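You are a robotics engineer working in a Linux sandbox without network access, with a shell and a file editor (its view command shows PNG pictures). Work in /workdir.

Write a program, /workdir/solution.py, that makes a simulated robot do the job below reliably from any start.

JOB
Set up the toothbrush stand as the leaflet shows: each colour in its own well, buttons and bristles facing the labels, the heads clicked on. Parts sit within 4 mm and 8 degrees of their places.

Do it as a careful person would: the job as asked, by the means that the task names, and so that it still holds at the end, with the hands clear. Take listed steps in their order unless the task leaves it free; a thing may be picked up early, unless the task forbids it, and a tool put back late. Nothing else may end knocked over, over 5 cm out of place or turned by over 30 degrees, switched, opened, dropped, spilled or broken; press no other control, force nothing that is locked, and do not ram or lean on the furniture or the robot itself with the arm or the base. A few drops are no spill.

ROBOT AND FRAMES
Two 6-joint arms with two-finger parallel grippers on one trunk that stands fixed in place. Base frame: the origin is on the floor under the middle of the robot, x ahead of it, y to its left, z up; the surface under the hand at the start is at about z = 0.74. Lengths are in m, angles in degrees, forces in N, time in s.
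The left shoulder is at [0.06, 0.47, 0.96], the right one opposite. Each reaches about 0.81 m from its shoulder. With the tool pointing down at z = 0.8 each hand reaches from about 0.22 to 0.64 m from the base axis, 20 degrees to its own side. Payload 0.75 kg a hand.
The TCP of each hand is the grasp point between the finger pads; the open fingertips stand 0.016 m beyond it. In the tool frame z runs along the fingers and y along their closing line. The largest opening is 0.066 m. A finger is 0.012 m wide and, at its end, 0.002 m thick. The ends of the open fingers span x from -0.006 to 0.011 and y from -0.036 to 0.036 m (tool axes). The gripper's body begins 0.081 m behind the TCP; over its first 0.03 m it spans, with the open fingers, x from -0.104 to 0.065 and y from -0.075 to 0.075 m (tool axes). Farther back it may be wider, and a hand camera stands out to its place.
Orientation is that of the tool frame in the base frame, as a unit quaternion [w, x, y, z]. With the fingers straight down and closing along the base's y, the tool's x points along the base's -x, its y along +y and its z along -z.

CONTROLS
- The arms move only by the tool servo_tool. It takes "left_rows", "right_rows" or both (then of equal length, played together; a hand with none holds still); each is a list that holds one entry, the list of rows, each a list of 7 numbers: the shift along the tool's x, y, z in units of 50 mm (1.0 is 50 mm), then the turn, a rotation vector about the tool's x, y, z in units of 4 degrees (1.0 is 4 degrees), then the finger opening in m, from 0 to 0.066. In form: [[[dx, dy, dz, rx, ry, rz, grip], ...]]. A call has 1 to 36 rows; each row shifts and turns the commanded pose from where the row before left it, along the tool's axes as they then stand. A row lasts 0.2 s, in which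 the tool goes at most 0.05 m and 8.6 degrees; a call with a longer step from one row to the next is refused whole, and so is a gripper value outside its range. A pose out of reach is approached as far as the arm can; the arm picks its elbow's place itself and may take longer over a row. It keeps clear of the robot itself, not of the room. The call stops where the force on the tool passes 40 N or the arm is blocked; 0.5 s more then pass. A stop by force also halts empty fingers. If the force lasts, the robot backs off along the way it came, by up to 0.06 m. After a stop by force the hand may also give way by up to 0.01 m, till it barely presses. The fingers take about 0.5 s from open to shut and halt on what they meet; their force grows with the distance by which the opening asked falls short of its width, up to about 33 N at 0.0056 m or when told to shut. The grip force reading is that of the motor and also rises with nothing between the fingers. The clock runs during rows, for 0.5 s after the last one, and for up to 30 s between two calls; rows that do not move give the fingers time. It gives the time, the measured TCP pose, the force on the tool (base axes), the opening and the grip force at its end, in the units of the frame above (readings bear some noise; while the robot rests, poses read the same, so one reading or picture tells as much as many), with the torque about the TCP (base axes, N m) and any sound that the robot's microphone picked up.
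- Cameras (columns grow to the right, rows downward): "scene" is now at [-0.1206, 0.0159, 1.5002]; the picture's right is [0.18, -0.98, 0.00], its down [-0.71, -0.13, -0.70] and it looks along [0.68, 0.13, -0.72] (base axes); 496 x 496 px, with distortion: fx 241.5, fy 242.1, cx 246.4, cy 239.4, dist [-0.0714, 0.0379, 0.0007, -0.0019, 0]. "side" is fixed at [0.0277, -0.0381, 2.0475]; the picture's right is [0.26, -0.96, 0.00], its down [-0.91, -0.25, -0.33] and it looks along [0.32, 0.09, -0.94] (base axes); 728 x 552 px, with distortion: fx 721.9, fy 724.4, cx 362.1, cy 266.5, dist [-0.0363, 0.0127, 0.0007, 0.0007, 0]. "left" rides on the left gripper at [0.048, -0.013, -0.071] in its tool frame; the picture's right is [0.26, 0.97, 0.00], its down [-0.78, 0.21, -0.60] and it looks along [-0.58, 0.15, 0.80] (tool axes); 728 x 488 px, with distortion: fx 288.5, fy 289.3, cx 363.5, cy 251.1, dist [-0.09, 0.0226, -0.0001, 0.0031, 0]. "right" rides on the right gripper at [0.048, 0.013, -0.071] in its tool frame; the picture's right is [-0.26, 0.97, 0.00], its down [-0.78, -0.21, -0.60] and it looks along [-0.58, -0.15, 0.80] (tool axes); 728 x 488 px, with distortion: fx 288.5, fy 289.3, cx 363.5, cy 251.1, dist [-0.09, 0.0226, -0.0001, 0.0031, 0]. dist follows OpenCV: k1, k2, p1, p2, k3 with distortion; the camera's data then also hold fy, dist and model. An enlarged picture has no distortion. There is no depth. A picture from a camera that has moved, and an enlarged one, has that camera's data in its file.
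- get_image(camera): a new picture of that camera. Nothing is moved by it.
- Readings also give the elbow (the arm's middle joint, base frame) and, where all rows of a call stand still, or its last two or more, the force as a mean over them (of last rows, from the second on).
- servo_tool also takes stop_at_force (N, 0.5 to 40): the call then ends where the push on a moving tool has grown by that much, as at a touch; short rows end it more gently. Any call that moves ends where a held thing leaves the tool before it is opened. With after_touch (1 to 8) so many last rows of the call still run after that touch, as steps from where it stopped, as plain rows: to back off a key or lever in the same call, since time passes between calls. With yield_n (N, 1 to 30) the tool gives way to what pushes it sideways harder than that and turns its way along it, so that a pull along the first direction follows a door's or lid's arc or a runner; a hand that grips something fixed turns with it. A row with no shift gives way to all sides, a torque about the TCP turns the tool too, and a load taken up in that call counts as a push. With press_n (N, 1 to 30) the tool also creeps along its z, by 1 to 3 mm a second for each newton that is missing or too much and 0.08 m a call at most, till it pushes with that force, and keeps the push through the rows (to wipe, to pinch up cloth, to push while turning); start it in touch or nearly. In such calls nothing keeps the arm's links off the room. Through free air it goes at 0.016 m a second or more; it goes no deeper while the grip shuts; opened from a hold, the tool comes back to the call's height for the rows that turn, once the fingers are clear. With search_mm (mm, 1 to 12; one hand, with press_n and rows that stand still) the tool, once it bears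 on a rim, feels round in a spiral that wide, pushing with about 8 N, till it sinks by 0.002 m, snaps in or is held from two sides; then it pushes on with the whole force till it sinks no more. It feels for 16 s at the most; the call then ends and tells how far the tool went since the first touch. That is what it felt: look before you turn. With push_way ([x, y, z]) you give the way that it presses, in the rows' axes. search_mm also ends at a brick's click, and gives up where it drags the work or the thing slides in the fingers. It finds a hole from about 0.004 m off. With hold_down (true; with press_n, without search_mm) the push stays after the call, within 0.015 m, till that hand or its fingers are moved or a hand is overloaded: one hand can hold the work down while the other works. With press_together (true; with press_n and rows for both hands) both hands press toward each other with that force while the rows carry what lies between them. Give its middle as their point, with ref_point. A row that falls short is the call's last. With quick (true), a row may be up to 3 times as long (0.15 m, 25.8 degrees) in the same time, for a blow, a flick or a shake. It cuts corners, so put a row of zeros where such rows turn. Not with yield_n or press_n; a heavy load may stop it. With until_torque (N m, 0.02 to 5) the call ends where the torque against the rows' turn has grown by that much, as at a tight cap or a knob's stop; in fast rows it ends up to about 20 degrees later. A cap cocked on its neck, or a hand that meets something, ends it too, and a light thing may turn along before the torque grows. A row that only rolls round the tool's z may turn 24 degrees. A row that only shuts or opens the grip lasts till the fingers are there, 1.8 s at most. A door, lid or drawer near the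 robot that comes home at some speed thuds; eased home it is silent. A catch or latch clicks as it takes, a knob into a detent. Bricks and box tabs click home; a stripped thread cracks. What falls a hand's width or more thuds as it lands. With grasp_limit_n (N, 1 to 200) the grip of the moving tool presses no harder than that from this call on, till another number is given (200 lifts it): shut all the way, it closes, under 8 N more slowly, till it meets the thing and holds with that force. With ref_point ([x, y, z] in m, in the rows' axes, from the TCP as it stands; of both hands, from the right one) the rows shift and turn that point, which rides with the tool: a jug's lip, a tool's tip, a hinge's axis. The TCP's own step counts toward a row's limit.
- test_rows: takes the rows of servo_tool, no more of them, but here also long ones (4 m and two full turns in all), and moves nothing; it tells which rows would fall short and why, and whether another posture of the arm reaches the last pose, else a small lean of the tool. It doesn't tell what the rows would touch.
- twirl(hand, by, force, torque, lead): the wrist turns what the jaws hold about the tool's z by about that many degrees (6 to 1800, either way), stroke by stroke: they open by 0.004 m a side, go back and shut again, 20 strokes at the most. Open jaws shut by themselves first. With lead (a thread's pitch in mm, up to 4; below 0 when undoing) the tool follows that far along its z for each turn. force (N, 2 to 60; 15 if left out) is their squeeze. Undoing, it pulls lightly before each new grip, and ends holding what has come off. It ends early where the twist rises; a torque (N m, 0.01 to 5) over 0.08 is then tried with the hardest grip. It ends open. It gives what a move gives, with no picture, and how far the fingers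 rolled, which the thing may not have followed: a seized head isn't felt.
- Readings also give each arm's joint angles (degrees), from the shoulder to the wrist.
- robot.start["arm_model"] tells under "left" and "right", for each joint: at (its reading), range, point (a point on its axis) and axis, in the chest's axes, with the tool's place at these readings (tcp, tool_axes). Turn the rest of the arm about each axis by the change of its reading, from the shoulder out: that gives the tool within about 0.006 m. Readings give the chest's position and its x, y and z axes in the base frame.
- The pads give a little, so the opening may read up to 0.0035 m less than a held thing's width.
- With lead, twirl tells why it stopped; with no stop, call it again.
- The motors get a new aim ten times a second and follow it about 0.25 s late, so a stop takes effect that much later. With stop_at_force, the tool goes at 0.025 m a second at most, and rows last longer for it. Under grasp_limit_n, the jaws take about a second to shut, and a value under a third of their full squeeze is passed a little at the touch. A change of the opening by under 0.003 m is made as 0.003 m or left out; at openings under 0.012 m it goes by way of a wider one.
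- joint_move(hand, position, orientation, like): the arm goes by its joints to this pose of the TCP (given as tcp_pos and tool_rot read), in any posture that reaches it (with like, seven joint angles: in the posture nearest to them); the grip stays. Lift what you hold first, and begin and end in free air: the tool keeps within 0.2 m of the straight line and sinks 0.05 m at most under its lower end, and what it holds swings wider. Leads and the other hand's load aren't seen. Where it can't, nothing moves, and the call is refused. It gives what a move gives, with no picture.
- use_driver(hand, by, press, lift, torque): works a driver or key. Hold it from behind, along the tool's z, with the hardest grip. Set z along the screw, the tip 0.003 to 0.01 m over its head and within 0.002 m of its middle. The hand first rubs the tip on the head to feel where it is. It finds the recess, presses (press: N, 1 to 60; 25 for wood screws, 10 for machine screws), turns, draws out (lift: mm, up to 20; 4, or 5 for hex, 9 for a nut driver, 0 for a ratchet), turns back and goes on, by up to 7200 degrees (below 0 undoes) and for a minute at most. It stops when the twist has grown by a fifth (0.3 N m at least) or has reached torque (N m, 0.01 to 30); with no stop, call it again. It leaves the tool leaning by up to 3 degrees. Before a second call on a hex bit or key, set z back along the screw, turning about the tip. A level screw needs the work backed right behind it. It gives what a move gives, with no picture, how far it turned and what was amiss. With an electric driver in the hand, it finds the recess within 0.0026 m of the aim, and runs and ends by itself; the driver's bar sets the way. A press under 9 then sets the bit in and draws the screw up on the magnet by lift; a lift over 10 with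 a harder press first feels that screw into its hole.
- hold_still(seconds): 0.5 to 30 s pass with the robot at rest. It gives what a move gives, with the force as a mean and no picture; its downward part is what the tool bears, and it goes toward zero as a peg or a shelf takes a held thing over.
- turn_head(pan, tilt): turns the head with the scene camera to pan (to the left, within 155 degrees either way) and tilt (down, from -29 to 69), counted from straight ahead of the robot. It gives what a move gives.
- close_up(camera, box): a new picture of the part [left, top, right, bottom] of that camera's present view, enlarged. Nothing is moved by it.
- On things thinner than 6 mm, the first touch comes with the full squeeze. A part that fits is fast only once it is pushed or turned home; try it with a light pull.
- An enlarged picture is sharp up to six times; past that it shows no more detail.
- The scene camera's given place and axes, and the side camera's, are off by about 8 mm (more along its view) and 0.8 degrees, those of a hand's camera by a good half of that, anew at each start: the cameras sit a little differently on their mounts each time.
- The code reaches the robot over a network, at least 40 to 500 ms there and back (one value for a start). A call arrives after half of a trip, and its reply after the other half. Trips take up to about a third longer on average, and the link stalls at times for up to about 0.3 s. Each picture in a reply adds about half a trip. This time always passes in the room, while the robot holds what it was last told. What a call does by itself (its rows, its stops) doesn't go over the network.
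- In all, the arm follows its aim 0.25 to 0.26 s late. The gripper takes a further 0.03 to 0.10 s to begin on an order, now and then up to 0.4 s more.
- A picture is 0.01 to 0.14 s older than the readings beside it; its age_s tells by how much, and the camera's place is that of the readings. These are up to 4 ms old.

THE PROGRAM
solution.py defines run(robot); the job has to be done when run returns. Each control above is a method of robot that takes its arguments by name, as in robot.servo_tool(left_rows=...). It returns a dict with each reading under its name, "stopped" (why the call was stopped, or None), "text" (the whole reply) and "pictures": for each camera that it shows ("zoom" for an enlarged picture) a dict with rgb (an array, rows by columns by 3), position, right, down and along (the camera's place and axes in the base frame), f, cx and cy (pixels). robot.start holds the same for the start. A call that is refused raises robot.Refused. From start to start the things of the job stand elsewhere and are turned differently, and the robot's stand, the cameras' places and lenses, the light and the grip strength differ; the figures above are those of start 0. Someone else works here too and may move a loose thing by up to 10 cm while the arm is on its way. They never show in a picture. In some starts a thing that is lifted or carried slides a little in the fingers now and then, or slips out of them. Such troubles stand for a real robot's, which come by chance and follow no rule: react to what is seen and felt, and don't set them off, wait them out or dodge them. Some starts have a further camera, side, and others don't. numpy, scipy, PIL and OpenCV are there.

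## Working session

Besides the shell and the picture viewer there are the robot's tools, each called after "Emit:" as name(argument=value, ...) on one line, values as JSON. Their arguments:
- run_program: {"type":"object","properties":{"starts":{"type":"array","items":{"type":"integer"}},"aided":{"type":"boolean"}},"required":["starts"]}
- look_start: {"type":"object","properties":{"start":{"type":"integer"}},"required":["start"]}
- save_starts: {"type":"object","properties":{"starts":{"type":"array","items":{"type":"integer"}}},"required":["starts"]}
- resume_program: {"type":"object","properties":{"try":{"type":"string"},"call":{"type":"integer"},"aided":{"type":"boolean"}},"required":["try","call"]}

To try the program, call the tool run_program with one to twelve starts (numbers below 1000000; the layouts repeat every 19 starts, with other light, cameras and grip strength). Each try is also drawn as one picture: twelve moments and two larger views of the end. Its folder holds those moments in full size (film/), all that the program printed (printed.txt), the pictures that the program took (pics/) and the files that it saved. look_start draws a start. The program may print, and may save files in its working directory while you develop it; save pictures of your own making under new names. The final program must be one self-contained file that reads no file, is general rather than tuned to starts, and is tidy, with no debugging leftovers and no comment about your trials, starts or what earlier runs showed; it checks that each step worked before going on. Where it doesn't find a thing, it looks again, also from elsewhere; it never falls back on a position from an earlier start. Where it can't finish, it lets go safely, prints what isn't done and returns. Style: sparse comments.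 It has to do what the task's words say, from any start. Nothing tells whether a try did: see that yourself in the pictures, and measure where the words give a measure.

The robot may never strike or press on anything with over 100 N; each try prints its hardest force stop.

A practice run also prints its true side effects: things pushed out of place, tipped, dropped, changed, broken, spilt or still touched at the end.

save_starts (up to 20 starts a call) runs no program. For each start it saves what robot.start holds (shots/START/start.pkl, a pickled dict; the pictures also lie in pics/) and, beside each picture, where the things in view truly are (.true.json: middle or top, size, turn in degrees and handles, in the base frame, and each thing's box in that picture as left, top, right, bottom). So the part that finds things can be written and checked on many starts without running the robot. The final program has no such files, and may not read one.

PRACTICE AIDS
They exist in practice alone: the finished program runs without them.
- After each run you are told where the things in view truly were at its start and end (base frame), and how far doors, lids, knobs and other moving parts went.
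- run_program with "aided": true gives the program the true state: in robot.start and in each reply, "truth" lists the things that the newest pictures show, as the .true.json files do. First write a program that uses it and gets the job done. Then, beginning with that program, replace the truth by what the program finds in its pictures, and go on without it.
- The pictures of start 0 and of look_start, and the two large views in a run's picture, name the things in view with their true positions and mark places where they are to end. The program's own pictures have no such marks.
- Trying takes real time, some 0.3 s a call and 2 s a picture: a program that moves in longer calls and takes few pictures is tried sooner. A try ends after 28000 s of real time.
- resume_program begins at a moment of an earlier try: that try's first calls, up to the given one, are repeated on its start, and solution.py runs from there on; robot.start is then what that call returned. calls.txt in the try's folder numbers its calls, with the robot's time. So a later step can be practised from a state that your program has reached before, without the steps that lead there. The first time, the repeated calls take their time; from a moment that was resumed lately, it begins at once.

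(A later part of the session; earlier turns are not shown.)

```bash
cd /workdir && cat src/c_belief.py src/d_vision.py
```

```text
# ---------------------------------------------------------------- the filter

class Belief:
    """Kalman filter over the small errors of many six-fold unknowns."""

    SIZE = 6 * 32

    def __init__(self):
        self.P = np.zeros((self.SIZE, self.SIZE))
        self.members = []

    def enrol(self, member):
        self.members.append(member)
        return slice(6 * len(self.members) - 6, 6 * len(self.members))

    def fade(self, slot, keep, noise):
        self.P[slot] *= keep
        self.P[:, slot] *= keep
        self.P[slot, slot] += noise

    def relate(self, viewer, node):
        """The node's pose as the viewer has it, and how that hangs on the unknowns."""
        (A, JA), (B, JB) = viewer.locate(), node.locate()
        return inv(A) @ B, adjoint(inv(B)) @ (JB - JA)

    def correct(self, H, weight, pull):
        PH = self.P @ H.T
        gain = PH @ np.linalg.inv(np.eye(6) + weight @ H @ PH)
        step = gain @ pull
        self.P -= gain @ weight @ PH.T
        self.P = (self.P + self.P.T) / 2
        for member in self.members:
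            member.nudge(step[member.slot])


class Offsets:
    """How far six joints truly stand from their readings, in degrees."""

    def __init__(self, belief, degrees):
        self.belief, self.slot = belief, belief.enrol(self)
        self.value, self.cov = np.zeros(6), np.diag(np.radians(degrees) ** 2)
        self.fade(0)

    def fade(self, keep):
        self.value *= keep
        self.belief.fade(self.slot, keep, (1 - keep ** 2) * self.cov)

    def nudge(self, step):
        self.value += np.degrees(step)


class Node:
    """A frame with an uncertain pose on its parent (or in the room)."""

    def __init__(self, belief, parent=None, T=np.eye(4), cov=0):
        self.belief, self.slot = belief, belief.enrol(self)
        self.put(parent, T, cov)

    def put(self, parent, T, cov):
        self.parent, self.T = parent, T
        self.belief.fade(self.slot, 0, cov)

    def loosen(self, cov):
        self.belief.fade(self.slot, 1, cov)

    def nudge(self, step):
        self.T = self.T @ exp(step)

    @property
    def pose(self):
        return self.T if self.parent is None else self.parent.pose @ self.T

    def locate(self):
        T, J = (np.eye(4), np.zeros((6, Belief.SIZE))) if self.parent is None else self.parent.locate()
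        T = T @ self.T
        J[:, self.slot] += adjoint(T)
        return T, J


LIFT = 25 * MM


class Thing(Node):
    def __init__(self, table, kind, colour=None):
        super().__init__(table.belief, table)
        self.kind, self.colour = kind, colour
        self.name = f"{colour} {kind}" if colour else kind
        self.height = HEIGHT[kind] * MM
        self.found = self.strayed = self.fallen = False
        self.faced = kind != "handle"
        self.slack, self.lift, self.tries = 0, LIFT, 0

    @property
    def known(self):
        return self.found and (self.parent.known if isinstance(self.parent, Thing) else True)

    @property
    def loose(self):
        """Whether it is on the table."""
        return self.parent.parent is None

    def rest(self, parent, T, cov, slack, lift=LIFT):
        """Notes where it now is, how far it might stray from there, and how high it has to go to come free."""
        self.put(parent, T, cov)
        self.found, self.slack, self.lift = True, slack, lift

    def jostle(self):
        """Allows for the little that a touch may have moved it."""
        self.loosen(self.slack * (0.08 if isinstance(self.parent, Thing) else 0.01))

    def yaw_doubt(self):
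        return np.degrees(np.sqrt(self.belief.P[self.slot, self.slot][5, 5]))

    def outline(self, eye):
        rows = OUTLINES[self.kind](eye / MM, self)
        rows[:, :3] *= MM
        return rows

    def solids(self, pose=None):
        pose = self.pose if pose is None else pose
        return [(pose @ T, size) for T, size in SOLIDS[self.kind]]

    def corners(self):
        signs = np.array(list(itertools.product((-1, 1), repeat=3)))
        return np.vstack([apply(T, signs * (size[:3] + [size[3], size[3], 0])) for T, size in self.solids()])

    def balls(self):
        """Balls along a part's axis, in its own frame."""
        radius = RADIUS[self.kind] * MM
        if self.kind == "ring":
            return np.c_[spokes(np.arange(8) * np.pi / 4) * 6.5 * MM + Z * 4.5 * MM, np.full(8, 4.5 * MM)]
        z = np.linspace(0.7 * radius, self.height - 0.7 * radius, round(self.height / radius))
        return np.c_[0 * z, 0 * z, z, np.full(len(z), radius)]


def distance(points, solids, reach):
    """Signed distance of each point from the nearest solid, as far as `reach`."""
    flat = points.reshape(-1, 3)
    x, y, z = np.ascontiguousarray(flat.T, np.float32)
    nearest = np.full(len(flat), reach)
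    for T, size in solids:
        half = abs(T[:3, :3]) @ (size[:3] + [size[3], size[3], 0]) + reach
        low, high = (T[:3, 3] - half).astype(np.float32), (T[:3, 3] + half).astype(np.float32)
        close = np.flatnonzero((z < high[2]) & (x > low[0]) & (x < high[0]) & (y > low[1]) & (y < high[1]))
        if len(close):
            p = abs((flat[close] - T[:3, 3]) @ T[:3, :3]) - size[:3]
            across = np.hypot(np.maximum(p[:, 0], 0), np.maximum(p[:, 1], 0)) - size[3]
            across += np.minimum(np.maximum(p[:, 0], p[:, 1]), 0)
            outside = np.hypot(np.maximum(across, 0), np.maximum(p[:, 2], 0))
            nearest[close] = np.minimum(nearest[close], outside + np.minimum(np.maximum(across, p[:, 2]), 0))
    return nearest.reshape(points.shape[:-1])


def clearance(balls, solids):
    """The least gap between each set of balls and the solids."""
    return (distance(balls[..., :3], solids, 0.08) - balls[..., 3]).min(-1)


def in_sight(eye, points, solids, balls):
    """Which points the eye sees past the solids and balls."""
    length = norm(eye - points)
    rays = (eye - points) / length[:, None]
    steps = np.r_[1.5, 3, 5, 8, 12, np.arange(17, 320, 8)] * MM
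    samples = points[:, None] + rays[:, None] * np.minimum(steps, length[:, None])[..., None]
    seen = distance(samples, solids, MM).min(1) > -0.7 * MM
    offset = balls[:, :3] - points[:, None]
    reach = np.clip((offset * rays[:, None]).sum(-1), 0, length[:, None])
    return seen & (norm(offset - reach[..., None] * rays[:, None]) > balls[:, 3] + MM).all(1)


# ---------------------------------------------------------------- vision

EDGE_CONTRAST = 12.0
RANDOM = np.random.default_rng(0)


def told_pose(data):
    u, _, v = np.linalg.svd(np.c_[data["right"], data["down"], data["along"]])
    return frame(u @ v, data["position"])


class Camera(Node):
    def __init__(self, belief, name, data, parent, T, cov):
        super().__init__(belief, parent, T, cov)
        self.name = name
        self.lens = np.array([[data["f"], 0, data["cx"]], [0, data["f"], data["cy"]], [0, 0, 1]])
        self.size = np.array(data["rgb"].shape[1::-1], float)
        rgb = data["rgb"].reshape(-1, 3).astype(float)
        rgb = rgb[(rgb.min(1) > 45) & (rgb.max(1) < 240)]
        self.balance = 1 / np.median(rgb / rgb.mean(1, keepdims=True), axis=0)

    def box(self, points, pad=0.012):
        """The part of the view that holds these points of the room."""
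        p = apply(inv(self.pose), points)
        p[:, 2] = np.maximum(p[:, 2], 0.03)
        xy = p[:, :2] / p[:, 2:]
        xy /= (1 + 0.12 * np.minimum(norm(xy), 1.5) ** 2)[:, None] ** 0.6
        uv, margin = xy * self.lens[0, 0] + self.lens[:2, 2], pad * self.lens[0, 0] / p[:, 2:]
        low, high = np.clip((uv - margin).min(0), 0, self.size), np.clip((uv + margin).max(0), 0, self.size)
        half = self.size / 2 * np.clip(((high - low) / self.size).max(), 1 / 6, 0.99)
        middle = np.clip((low + high) / 2, half + 1, self.size - half - 1)
        return [int(round(v)) for v in (*(middle - half), *(middle + half))]


class Picture:
    """An enlarged picture, which has no distortion."""

    def __init__(self, camera, data):
        self.camera, self.f, self.centre = camera, data["f"], np.array([data["cx"], data["cy"]])
        self.image = cv2.GaussianBlur((data["rgb"] * camera.balance).astype(np.float32), (0, 0), 0.8)
        self.size = np.array(self.image.shape[1::-1])
        self.levels = {}

    def pixels(self, points):
        return points[..., :2] / np.maximum(points[..., 2:], 0.01) * self.f + self.centre

    def holds(self, uv):
        return ((uv > 3) & (uv < self.size - 4)).all(-1)

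    def at(self, image, points):
        at = np.clip(self.pixels(points).round().astype(int), 0, self.size - 1)
        return image[at[..., 1], at[..., 0]]

    def colours(self, uv):
        grid = uv.reshape(len(uv), -1, 2).astype(np.float32)
        found = cv2.remap(self.image, grid, None, cv2.INTER_LINEAR, borderMode=cv2.BORDER_REPLICATE)
        return found.reshape(uv.shape[:-1] + (3,))

    def normals(self, T, rows):
        """Pixels of an outline at pose T before the camera, its outward normals, and the pixels' derivatives."""
        p = apply(T, rows[:, :3])
        lens = np.zeros((len(p), 2, 3))
        lens[:, 0, 0] = lens[:, 1, 1] = 1
        lens[:, :, 2] = -p[:, :2] / p[:, 2:]
        lens = (lens * self.f / p[:, 2:, None]) @ T[:3, :3]
        normal = unit((lens @ rows[:, 3:6, None])[..., 0])[:, ::-1] * [1, -1]
        normal *= np.sign(((lens @ rows[:, 6:9, None])[..., 0] * normal).sum(1))[:, None]
        return self.pixels(p), normal, np.concatenate([lens, np.cross(rows[:, None, :3], lens)], -1)

    def evidence(self, uv, normal, rows, blur):
        """How well, from 0 to 1, the picture shows each edge at these pixels, when blurred by so many pixels."""
        level = int(np.clip(round(np.log2(max(blur, 1))), 0, 4))
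        if level not in self.levels:
            image = self.image
            for _ in range(level):
                image = cv2.pyrDown(image)
            image = cv2.GaussianBlur(image, (0, 0), 0.7)
            self.levels[level] = np.stack([cv2.Sobel(image, -1, 1 - k, k, scale=0.3) for k in (0, 1)], 2)
        slopes = self.levels[level]
        at = np.clip(np.round(uv / 2 ** level).astype(int), 0, np.array(slopes.shape[1::-1]) - 1)
        slope = slopes[at[..., 1], at[..., 0]]
        n = normal.astype(np.float32)[..., None]
        across = slope[..., 0, :] * n[:, 0] + slope[..., 1, :] * n[:, 1]
        along = slope[..., 0, :] * n[:, 1] - slope[..., 1, :] * n[:, 0]
        strength = np.maximum(response(across, rows) - np.maximum(response(along, rows), response(-along, rows)), 0)
        return strength / (strength + 0.6) * self.holds(uv)


def response(slope, rows):
    """Strength of an outward colour slope as the edge of each row's paint."""
    paint = rows[:, 9:12].astype(np.float32)
    painted = np.maximum(-np.einsum("...ij,ij->...i", slope, paint), 0)
    plain = np.sqrt(np.einsum("...j,...j->...", slope, slope))
    return np.where(paint.any(1), painted, plain) * (rows[:, 12] / EDGE_CONTRAST).astype(np.float32)


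class Fit:
    """Fits an outline to a picture, from the pose T before the camera and its covariance."""

    def __init__(self, picture, outline, T, cov):
        self.picture, self.expected, self.T = picture, T, T
        self.cov = cov + spread(0.02, 0.005)
        self.prior = np.linalg.inv(self.cov)
        self.quality = self.count = self.surprise = 0
        for step in (self.search, self.refine, self.refine):
            self.rows = outline(self.T)
            if len(self.rows) < 10:
                self.quality = 0
                break
            step()

    def search(self):
        cov = self.cov
        for _ in range(7):
            rows = self.rows[::1 + len(self.rows) // 130]
            uv, normal, J = self.picture.normals(self.T, rows)
            across = (normal[:, None] @ J)[:, 0]
            scatter = np.sqrt(np.percentile(((across @ cov) * across).sum(1), 70))
            if scatter < 0.8:
                break
            steps = RANDOM.standard_normal((1200, 6)) @ np.linalg.cholesky(cov).T
            steps[0] = 0
            total = steps + log(inv(self.expected) @ self.T)
            shown = self.picture.evidence(uv + np.moveaxis(J @ steps.T, 2, 0), normal, rows, scatter / 3)
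            score = 60 * shown.mean(1) - 0.5 * ((total @ self.prior) * total).sum(1)
            best = steps[np.argsort(-score)[:25]]
            self.T = self.T @ exp(best[np.argmin(norm((best[:5] - np.median(best[:5], 0)) @ across.T))])
            cov = 0.8 * np.cov(best.T) + 0.08 * cov

    def refine(self):
        rows, reach = self.rows, 6
        uv, normal, J = self.picture.normals(self.T, rows)
        J = (normal[:, None] @ J)[:, 0]
        tangent, steps = normal[:, ::-1] * [1, -1], np.arange(-reach - 1, reach + 2)
        grid = (uv[:, None, None] + normal[:, None, None] * steps[:, None, None]
                + tangent[:, None, None] * np.array([-2.4, -1.2, 0, 1.2, 2.4])[:, None])
        profile = self.picture.colours(grid).mean(2)
        strength = response(np.swapaxes(profile[:, 2:] - profile[:, :-2], 0, 1), rows).T
        left, middle, right = strength[:, :-2], strength[:, 1:-1], strength[:, 2:]
        peak = (middle >= left) & (middle > right) & (middle > 0.35)
        place = steps[2:-2] + 0.5 * (left - right) / np.minimum(left - 2 * middle + right, -1e-6)
        merit = peak * middle / (middle + 1)
        start, step, each = log(inv(self.expected) @ self.T), np.zeros(6), np.arange(len(rows))
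        for width in (2.5, 1.6, 1.0, 0.7, 0.7):
            likely = merit / (1 + ((place - (J @ step)[:, None]) / width) ** 2) ** 2
            chosen = likely.argmax(1)
            found, trust = place[each, chosen], likely[each, chosen] / 0.5 ** 2
            weight = J.T @ (J * trust[:, None])
            step = np.linalg.solve(weight + self.prior, J.T @ (trust * found) - self.prior @ start)
        self.miss = np.where(peak[each, chosen], found - J @ step, np.inf)
        self.count = int((abs(self.miss) < 1.2).sum())
        self.quality = self.count / len(rows)
        self.weight, self.pull = weight, J.T @ (trust * found) + weight @ start
        self.T = self.T @ exp(step)
        self.surprise = (start + step) @ self.prior @ (start + step)

    def merit(self):
        return self.quality - self.surprise / 300

    def tell(self, belief, H):
        """Passes the fit on to the filter, allowing for errors that all its edges share."""
        middle = self.rows[:, :3].mean(0)
        ray = apply(inv(self.T), np.zeros(3)) - middle
        size = np.sqrt(((self.rows[:, :3] - middle) ** 2).sum(1).mean())
        blur = np.hypot(0.08 * MM, 0.25 * norm(ray) / self.picture.f)
        shared = spread(blur / MM, np.degrees(1.5 * blur / size))
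        shared[:3, :3] += np.outer(ray, ray) * (blur / size) ** 2
        A = adjoint(shift(*middle))
        damp = np.linalg.inv(np.eye(6) + self.weight @ A @ shared @ A.T)
        belief.correct(H, damp @ self.weight, damp @ self.pull)
```

```bash
cd /workdir && cat src/e_arm.py src/f_cell.py
```

```text
# ---------------------------------------------------------------- the arms

# The command has to lead a joint by its sag plus its friction; both grow with the torque that it bears.
SAG = np.array([0, -0.21, -0.105, -0.75, -0.35, 0])
FRICTION = np.array([0.12, 0.52, 0.28, 0.13, 0.19, 0.13])
LOAD_FRICTION = np.array([0, 0.09, 0, 0, 0, 0])
STIFFNESS = np.array([43, 265, 227, 78, 95, 10.4])
MASSES = ((1, 0.2, 0.8), (2, 0.18, 0.73), (4, 0.1, 0.7))


class Arm:
    def __init__(self, cell, side):
        self.cell, self.side, self.sign = cell, side, 1 if side == "left" else -1
        belief, start = cell.belief, cell.robot.start
        self.mount = shift(0.06, self.sign * 0.47, 0.96)
        self.base = Node(belief, None, self.mount, spread(1.0, 0.05))
        self.offsets = Offsets(belief, [2.2, 0.5, 0.5, 2.2, 2.2, 2.2])
        self.drift = Offsets(belief, [0.08] * 6)
        self.tool = Node(belief, self, cov=spread(0.4, 0.2))
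        self.q = self.part = self.hold = self.held_width = self.retreat = None
        self.read(start)
        data = start["pictures"][side]
        lens = inv(self.pose) @ told_pose(data)
        self.camera = Camera(belief, side, data, self.tool, lens, spread([3, 3, 5], 0.4))
        self.aim, self.opening, self.calibrated, self.claims = self.q, WIDEST, False, []
        self.way, self.learnt = np.zeros(6, int), np.zeros((3, 6))
        self.home = inverse(inv(self.mount) @ shift(0.40, self.sign * 0.55, 1.12) @ slant(self.sign * 14, 45))

    def read(self, reply):
        w, *xyz = reply[self.side + "_tool_rot"]
        self.width = reply[self.side + "_gripper_width"]
        q = inverse(inv(self.mount) @ frame(Rotation.from_quat([*xyz, w]).as_matrix(), reply[self.side + "_tcp_pos"]))
        if self.q is not None:
            self.drift.fade(0.95 * np.exp(-norm(q - self.q) / 40))
        self.q = q

    def frames(self, q):
        return [self.base.T @ T for T in forward(q + self.offsets.value + self.drift.value)]

    @property
    def pose(self):
        return self.frames(self.q)[-1]

    def locate(self):
        frames, J = self.frames(self.q), self.base.locate()[1]
        J[:, self.offsets.slot] = J[:, self.drift.slot] = twists(frames)
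        return frames[-1], J

    def tool_at(self, q):
        return self.frames(q)[-1] @ self.tool.T

    def solve(self, tool):
        """The joint readings at which the tool truly has this pose."""
        return inverse(inv(self.base.T) @ tool @ inv(self.tool.T)) - self.offsets.value - self.drift.value

    def drawn_in(self, tools):
        """These poses, brought in to where the elbow is well bent: a straight arm reads its friction as a push."""
        wrists = apply(tools, -HAND * Z) - place(self.mount)
        return shift(*wrists.T * np.minimum(EASY_REACH / norm(wrists) - 1, 0)) @ tools

    def balls(self, q=None, opening=None, part=None, lens=True):
        """Balls that fill the arm at q, the fingers first, with the part that it carries."""
        frames = self.frames(self.q if q is None else q)
        tool = frames[-1] @ self.tool.T
        finger = FINGER + [0, (opening or max(self.width, self.opening)) / 2, 0, 0]
        hand = [finger, finger * [1, -1, 1, 1], PALM] + [LENS_BALLS * [1, self.sign, 1, 1]] * lens
        groups = [(tool, np.vstack(hand)), (frames[2], FOREARM_BALLS), (frames[1], UPPER_ARM_BALLS)]
        if part is not None:
            groups.append((tool @ part.T, part.balls()))
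        centres = np.concatenate([apply(T, balls[:, :3]) for T, balls in groups], -2)
        radii = np.concatenate([balls[:, 3:] for _, balls in groups])
        return np.concatenate([centres, np.broadcast_to(radii, centres.shape[:-1] + (1,))], -1)

    def lead(self, q):
        frames = forward(q)
        J, torque = twists(frames), np.zeros(6)
        for link, reach, mass in MASSES:
            centre = apply(frames[link], Z * reach)
            torque[:link + 1] += (J.T @ np.r_[-Z, np.cross(centre, -Z)])[:link + 1] * 9.81 * mass
        return SAG * torque + self.way * (FRICTION + LOAD_FRICTION * abs(torque)) + self.learnt[self.way, range(6)]

    def steer(self, step, least=0.02):
        self.way = np.where(abs(step) > least, np.sign(step), self.way).astype(int)

    def learn(self, q):
        self.learnt[self.way, range(6)] += 0.45 * np.clip(q - self.q, -0.6, 0.6)
        self.learnt = np.clip(self.learnt, -1.2, 1.2)

    def send(self, aims, rest=1, **options):
        rows, T = [], forward(self.aim)[-1]
        for goal in forward(np.reshape(aims, (-1, 6)))[-1]:
            step, T = log(inv(T) @ goal), goal
            parts = int(max(norm(step[:3]) / 0.045, np.degrees(norm(step[3:])) / 8)) + 1
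            for k in range(parts):
                ahead = Rotation.from_rotvec(-step[3:] * k / parts).apply(step[:3])
                rows.append([*(ahead / 0.05 / parts), *(np.degrees(step[3:]) / 4 / parts)])
        rows = [[float(v) for v in (*row, self.opening)] for row in rows + [[0] * 6] * rest]
        if len(aims):
            self.aim = aims[-1]
        for first in range(0, len(rows), 36):
            if not self.drive("servo_tool", **{self.side + "_rows": [rows[first:first + 36]]}, **options):
                return False
        return True

    def drive(self, control, **arguments):
        stopped = self.cell.call(control, **arguments)["stopped"]
        if stopped:
            self.aim = self.q
        gone = "left the tool" in (stopped or "")
        if self.part is not None and (gone or self.width < self.held_width - 3 * MM):
            self.feel(gone)
        return not stopped

    def feel(self, gone):
        """Tells whether the part has left the narrowing fingers, or has only slid to a thinner place."""
        if not gone:
            self.cell.call("hold_still", seconds=1.5)
        part, self.held_width = self.part, self.width
        if gone or self.width < THINNEST[part.kind] * MM - 3.5 * MM:
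            self.part, self.claims = None, []
            self.grip(2 * RADIUS[part.kind] * MM + PLAY)
            raise Lost(part)
        part.loosen(part.slack)

    def follow(self, path, pace, **options):
        """Goes through these joint readings, by at most `pace` metres a row and easing at both ends."""
        corners = np.array([self.q, *path])
        fine = np.vstack([np.linspace(a, b, int(abs(b - a).max()) + 1, endpoint=False)
                          for a, b in zip(corners, corners[1:])] + [corners[-1]])
        marks = apply(forward(fine)[-1], [[0, 0, 0], [0.2, 0, 0], [0, 0, -HAND], [0, 0, 0.1]])
        run = np.r_[0, np.cumsum(norm(np.diff(marks, axis=0)).max(1) + 1e-9)]
        stops = [min(0.001, run[-1] / 2)]
        while stops[-1] < run[-1]:
            stops.append(stops[-1] + min(pace, 0.004 + 0.45 * min(stops[-1], run[-1] - stops[-1])))
        stops = np.array(stops) * run[-1] / stops[-1]
        qs = np.array([np.interp(stops, run, joint) for joint in fine.T]).T
        aims = []
        for before, q, after in zip([self.q, *qs], qs, [*qs[1:], qs[-1]]):
            self.steer(after - q if len(aims) == 0 else q - before)
            aims.append(q + self.lead(q))
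        return self.send(aims, **options)

    def line(self, tool, pace=0.012, **options):
        """Takes the tool straight to this pose."""
        start = self.tool.pose
        step = log(inv(start) @ tool)
        count = int(norm(step[:3]) / 0.01) + 1
        path = self.solve(np.array([start @ exp(step * (k + 1) / count) for k in range(count)]))
        return self.follow(path, pace, **options)

    def jump(self, aim):
        """A short move by the joints, which also pins down the commanded pose."""
        T = self.mount @ forward(aim)[-1]
        *xyz, w = Rotation.from_matrix(T[:3, :3]).as_quat().tolist()
        like = np.insert(aim * [-self.sign, 1, 1, -self.sign, 1, -self.sign], 2, 0)
        before, self.aim = self.aim, aim
        try:
            return self.drive("joint_move", hand=self.side, position=place(T).tolist(), orientation=[w, *xyz],
                              like=like.tolist())
        except self.cell.robot.Refused:
            self.aim = before
            return self.send([aim])

    def expect(self, free):
        if not free:
            raise Setback(f"the {self.side} hand met something")

    def arrive(self, q):
        self.jump(q + self.lead(q))
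        self.learn(q)

    def glide(self, tool):
        """A short, straight move in free air."""
        self.expect(self.line(tool))
        self.learn(self.solve(tool))

    def creep(self, tools, free):
        """Goes from the first of these close poses through the others by the joints, which is steadier than rows."""
        path = self.solve(tools)
        for before, q in zip(path, path[1:]):
            self.steer(q - before)
            self.expect(self.jump(q + self.lead(q)))
            if free:
                self.learn(q)

    def settle(self, tool, point, sideways, upwards=1.5 * MM):
        """Trims the pose in free air till `point` (in the tool's frame) is where it should be."""
        q = self.solve(tool)
        for _ in range(5):
            miss = apply(tool, point) - apply(self.tool.pose, point)
            if norm(miss[:2]) < sideways and abs(miss[2]) < upwards:
                return
            self.steer(q - self.q, np.array([0.06, 0.2, 0.2, 0.25, 0.25, 0.3]))
            self.expect(self.send([q + self.lead(q)]))
            self.learn(q)

    def push(self, tool, point, force, trim):
        """Winds the joints up so that, at this pose, `point` bears straight down with this force."""
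        q = self.solve(tool)
        frames = self.frames(q)
        torque = twists(frames).T @ np.r_[-Z, np.cross(apply(tool, point), -Z)] * force
        return self.send([q + self.lead(q) + np.degrees(torque / STIFFNESS) + trim], rest=2)

    def grip(self, opening, **options):
        self.opening = float(np.clip(opening, 0, WIDEST))
        if not self.send([], rest=3, **options):
            self.send([], rest=3, **options)


def slant(azimuth, tilt):
    """The tool pointing down, tilted outwards along the azimuth, with its camera beneath."""
    return turn(2, azimuth) @ turn(1, 180 - np.asarray(tilt, float))


# ---------------------------------------------------------------- the cell: looking and travelling

WALL, CEILING, CRUISE = 0.80, 1.45, 0.95
TRUNK = prism(200, 700, 1, 773, 834, shift(x=-19.5))


def reachable(q):
    return ((q > JOINT_LOW) & (q < JOINT_HIGH)).all(-1)


def strain(q):
    """Cost of a posture: a straight elbow or wrist moves less exactly, and a joint near its end has no play."""
    _, _, elbow, roll, wrist, twist = np.moveaxis(q, -1, 0)
    excess = [(50 - elbow) / 8, (26 - wrist) / 9, (wrist - 105) / 12, (abs(twist) - 150) / 15, abs(roll) / 90]
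    return (np.maximum(excess, 0) ** 2).sum(0)


def headroom(balls):
    x, _, z, radius = np.moveaxis(balls, -1, 0)
    return (np.minimum(np.minimum(z - TABLE, CEILING - z), WALL - x) - radius).min(-1)


class Cell:
    def __init__(self, robot):
        self.robot, self.belief = robot, Belief()
        self.clicked = False
        self.arms = [Arm(self, "left"), Arm(self, "right")]
        data = robot.start["pictures"]["scene"]
        self.camera = Camera(self.belief, "scene", data, None, told_pose(data), spread([7, 7, 12], 0.7))
        self.table = Node(self.belief)
        self.stand, self.leaflet, self.block, self.timer = (Thing(self.table, kind)
                                                            for kind in ("stand", "leaflet", "block", "timer"))
        self.handles, self.rings = ([Thing(self.table, kind, c) for c in COLOURS] for kind in ("handle", "ring"))
        self.heads, self.hoods = ([Thing(self.table, kind) for _ in COLOURS] for kind in ("head", "hood"))
        self.parts = [*self.handles, self.timer, *self.heads, *self.rings, *self.hoods]
        self.things = [self.leaflet, self.stand, self.block, *self.parts]
        self.shunned = []

    def call(self, control, **arguments):
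        reply = getattr(self.robot, control)(**arguments)
        for arm in self.arms:
            arm.read(reply)
        self.clicked |= "snap" in reply["text"] or "click" in reply["text"]
        return reply

    def other(self, arm):
        return self.arms[arm is self.arms[0]]

    def stack(self, thing):
        """The thing with what it stands in, or with the handle that it is on and all on that."""
        if thing in self.handles:
            return [other for other in self.things if thing in (other, other.parent)]
        return self.stack(thing.parent) if thing.parent in self.handles else [thing, thing.parent]

    def solids(self, but=()):
        return [TRUNK] + [s for thing in self.things if thing.known and thing not in but for s in thing.solids()]

    def photo(self, camera, points):
        if camera is not self.camera:
            self.call("hold_still", seconds=0.5)
        return Picture(camera, self.robot.close_up(camera=camera.name, box=camera.box(points))["pictures"]["zoom"])

    def screens(self, camera, but=()):
        """The solids and balls that can hide something from this camera."""
        balls = np.vstack([arm.balls(lens=camera is not arm.camera) for arm in self.arms])
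        return self.solids([*self.hoods, self.leaflet, *but]), balls

    def viewer(self, picture, thing):
        """Gives, for a pose of the thing before the camera, the part of its outline that can be seen."""
        pose, screens = thing.pose, self.screens(picture.camera, [thing] * (thing.kind == "ring"))

        def outline(T):
            eye = inv(T)[:3, 3]
            rows = thing.outline(eye)
            points = apply(T, rows[:, :3])
            rows = rows[(points[:, 2] > 0.03) & picture.holds(picture.pixels(points))]
            return rows[in_sight(apply(pose, eye), apply(pose, rows[:, :3]), *screens)]

        return outline

    def fit(self, picture, thing, slack=0):
        T, H = self.belief.relate(picture.camera, thing)
        return Fit(picture, self.viewer(picture, thing), T, H @ self.belief.P @ H.T + slack), H

    def measure(self, picture, thing):
        """True where the picture shows the thing (which is then noted), False where not, None where it cannot."""
        fit, H = self.fit(picture, thing)
        if len(fit.rows) < 14:
            return None
        if fit.merit() < 0.9:
            fit = max(fit, self.fit(picture, thing)[0], key=Fit.merit)
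        if fit.merit() < 0.83:
            loose = max((self.fit(picture, thing, thing.slack * share)[0] for share in (0.1, 1)), key=Fit.merit)
            if loose.merit() > max(fit.merit() + 0.15, 0.7) and loose.count > 20:
                thing.loosen(loose.cov - fit.cov)
                fit = loose
        if fit.quality < 0.6 or fit.surprise > 40:
            return None if fit.quality > 0.45 or len(fit.rows) < 25 else False
        fit.tell(self.belief, H)
        return True

    def look(self, camera, things, points=None):
        """Measures the things in a new picture, and tells how it went for each."""
        picture = self.photo(camera, things[-1].corners() if points is None else points)
        return [self.measure(picture, thing) for thing in things]

    def calibrate_fingers(self, arm):
        rows = finger_outline(arm.width / MM)
        rows[:, :3] *= MM
        picture = self.photo(arm.camera, apply(arm.tool.pose, rows[:, :3]))
        T, H = self.belief.relate(arm.camera, arm.tool)
        fit = max((Fit(picture, lambda _: rows, T, H @ self.belief.P @ H.T) for _ in range(6)), key=Fit.merit)
        if fit.quality > 0.9:
            fit.tell(self.belief, H)
        return fit.quality > 0.9

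    def room(self, arm, q, solids, opening=None):
        """The gap round the arm and its load at joints q."""
        balls = arm.balls(q, opening, arm.part)
        centres, radii = balls[..., :3], balls[..., 3]
        other = self.other(arm)
        other = other.balls(np.array([other.q, *other.claims]), part=other.part).reshape(-1, 4)
        other, some = other[other[:, 3] > 6 * MM][::2], np.s_[..., ::3, None]
        apart = norm(centres[..., ::3, None, :] - other[:, :3]) - radii[some] - other[:, 3] - 0.035
        return np.minimum(np.minimum(clearance(balls, solids), apart.min((-1, -2))), headroom(balls))

    def route(self, arm, goal):
        """Joint waypoints to the goal that keep clear of everything and keep the load upright."""
        solids, ends = self.solids(self.stack(arm.part) if arm.part else ()), np.array([arm.q, goal])
        tools = arm.tool_at(ends)
        gaps = np.maximum(self.room(arm, ends, solids), -4 * MM) - 1.5 * MM
        tipping = 180 if arm.part is None else (25 if arm.part in self.handles else 45) + lean(tools @ arm.part.T).max()

        def free(q):
            tool = arm.tool_at(q)
            needed = (gaps + 0.2 * norm(tool[:, None, :3, 3] - tools[:, :3, 3])).min(1)
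            upright = arm.part is None or lean(tool @ arm.part.T) < tipping
            return (self.room(arm, q, solids) > np.minimum(needed, 0.02)) & upright

        def passable(a, b):
            between = np.linspace(a, b, int(abs(b - a) @ [1.4, 1.4, 1, 0.3, 0.5, 0.3] / 1.2) + 2)
            return free(between[len(between) // 7::4]).all() and free(between).all()

        lows = arm.balls(ends, part=arm.part)
        rise = np.clip(CRUISE - (lows[..., 2] - lows[..., 3]).min(1), 0, None)
        arch = arm.solve(arm.drawn_in(shift(z=rise) @ tools))
        ways = [[goal]]
        if norm(tools[0, :2, 3] - tools[1, :2, 3]) > 0.06 or abs(goal - arm.q).max() > 40:
            swung = blend(*arch, np.linspace(0, 1, 2 + int(abs(arch[1] - arch[0]).max() / 20)))
            ways = [[*way, goal] for way in (swung, arch) if reachable(way).all()] + ways
        for way in ways:
            if all(passable(a, b) for a, b in zip([arm.q, *way], way)):
                return way
        for count in (120, 300, 300):
            size = RANDOM.uniform(0.1, 1, (count, 1)) * count / 120
            vias = arm.tool_at(blend(*ends, np.clip(RANDOM.uniform(-0.3, 1.3, count), 0, 1)))
            vias[:, :3, 3] += size * RANDOM.normal([0, 0, 0.1], 0.05, (count, 3)) - vias[:, :3, 2] * size * 0.05
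            vias = arm.solve(arm.drawn_in(vias)) + size * RANDOM.normal(0, 4, (count, 6))
            vias[:, 2] = np.maximum(vias[:, 2], 42)
            vias = vias[reachable(vias)]
            nodes = np.vstack([ends, vias[free(vias)]])
            cost = norm((nodes[:, None] - nodes) * [1, 1, 1, 0.4, 0.5, 0.3]) + 3
            passed = set()
            for _ in range(3 * count):
                before = dijkstra(cost, indices=1, return_predecessors=True)[1]
                chain = [0]
                while before[chain[-1]] >= 0:
                    chain.append(before[chain[-1]])
                if chain[-1] != 1:
                    break
                for a, b in zip(chain, chain[1:]):
                    if (a, b) not in passed and not passable(nodes[a], nodes[b]):
                        cost[a, b] = cost[b, a] = np.inf
                        break
                    passed.add((a, b))
                else:
                    return nodes[chain[1:]]
        raise Setback(f"no way for the {arm.side} arm")

    def travel(self, arm, q):
        if abs(q - arm.q).max() > 1.5:
            if not any(arm.follow(self.route(arm, q), 0.03 if arm.part else 0.042) for _ in range(2)):
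                raise Setback(f"the {arm.side} arm was stopped on its way")
            arm.arrive(q)

    def free_arms(self):
        return [arm for arm in self.arms if arm.part is None]

    def withdraw(self):
        """Takes the empty hands home."""
        arms = sorted(self.free_arms(), key=lambda arm: -arm.pose[2, 3])
        for arm in arms * 2:
            try:
                self.travel(arm, arm.home)
            except Setback:
                arm.line(shift(z=0.03) @ arm.tool.pose @ shift(z=-0.01))
        for arm in arms:
            self.travel(arm, arm.home)

    def vantages(self, arm, points, dislike=None, but=(), near=0.2, floor=TABLE):
        """Postures from which the arm's camera sees these points, as (cost, joints), the best first."""
        middle = (points.min(0) + points.max(0)) / 2
        nearest = max(near, 2.4 * norm(points - middle).max())
        swing, tilt, away = (v.ravel() for v in np.meshgrid(np.arange(-165, 166, 15), np.arange(0, 61, 12),
                                                            nearest + np.array([0, 0.05, 0.11, 0.2, 0.3])))
        tools = slant(heading(middle - arm.mount[:3, 3]) + swing, tilt)
        aside = np.radians(22)
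        tools[:, :3, 3] = middle - apply(tools @ arm.camera.T, np.array([0, -np.sin(aside), np.cos(aside)])
                                         * away[:, None, None])[:, 0]
        q = arm.solve(tools)
        eyes = (tools @ arm.camera.T)[:, :3, 3]
        cost = away / 0.12 + 0.3 * strain(q) + abs(q - arm.q).max(1) / 150 + (swing / 110) ** 4
        if dislike is not None:
            cost += dislike(unit(eyes - middle))
        good = np.flatnonzero(reachable(q))
        good = good[(self.room(arm, q[good], self.solids([arm.part])) > 0.025) & (tools[good, 2, 3] > floor + 0.04)]
        good = good[np.argsort(cost[good])][:80]
        solids, balls = self.solids([self.leaflet, *but]), self.other(arm).balls()
        for i in good:
            cost[i] += 8 * (1 - in_sight(eyes[i], points, solids, balls).mean())
        return [(cost[i], q[i]) for i in good[np.argsort(cost[good])]]

    def peer(self, arms, points, dislike=None, **options):
        """Takes one of these arms to where its camera sees the points, and gives that camera."""
        choice = [(cost, arm, q) for arm in arms for cost, q in self.vantages(arm, points, dislike, **options)[:3]]
        for _, arm, q in sorted(choice, key=lambda option: option[0]):
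            try:
                self.travel(arm, q)
                return arm.camera
            except Setback:
                continue
        return self.camera
```

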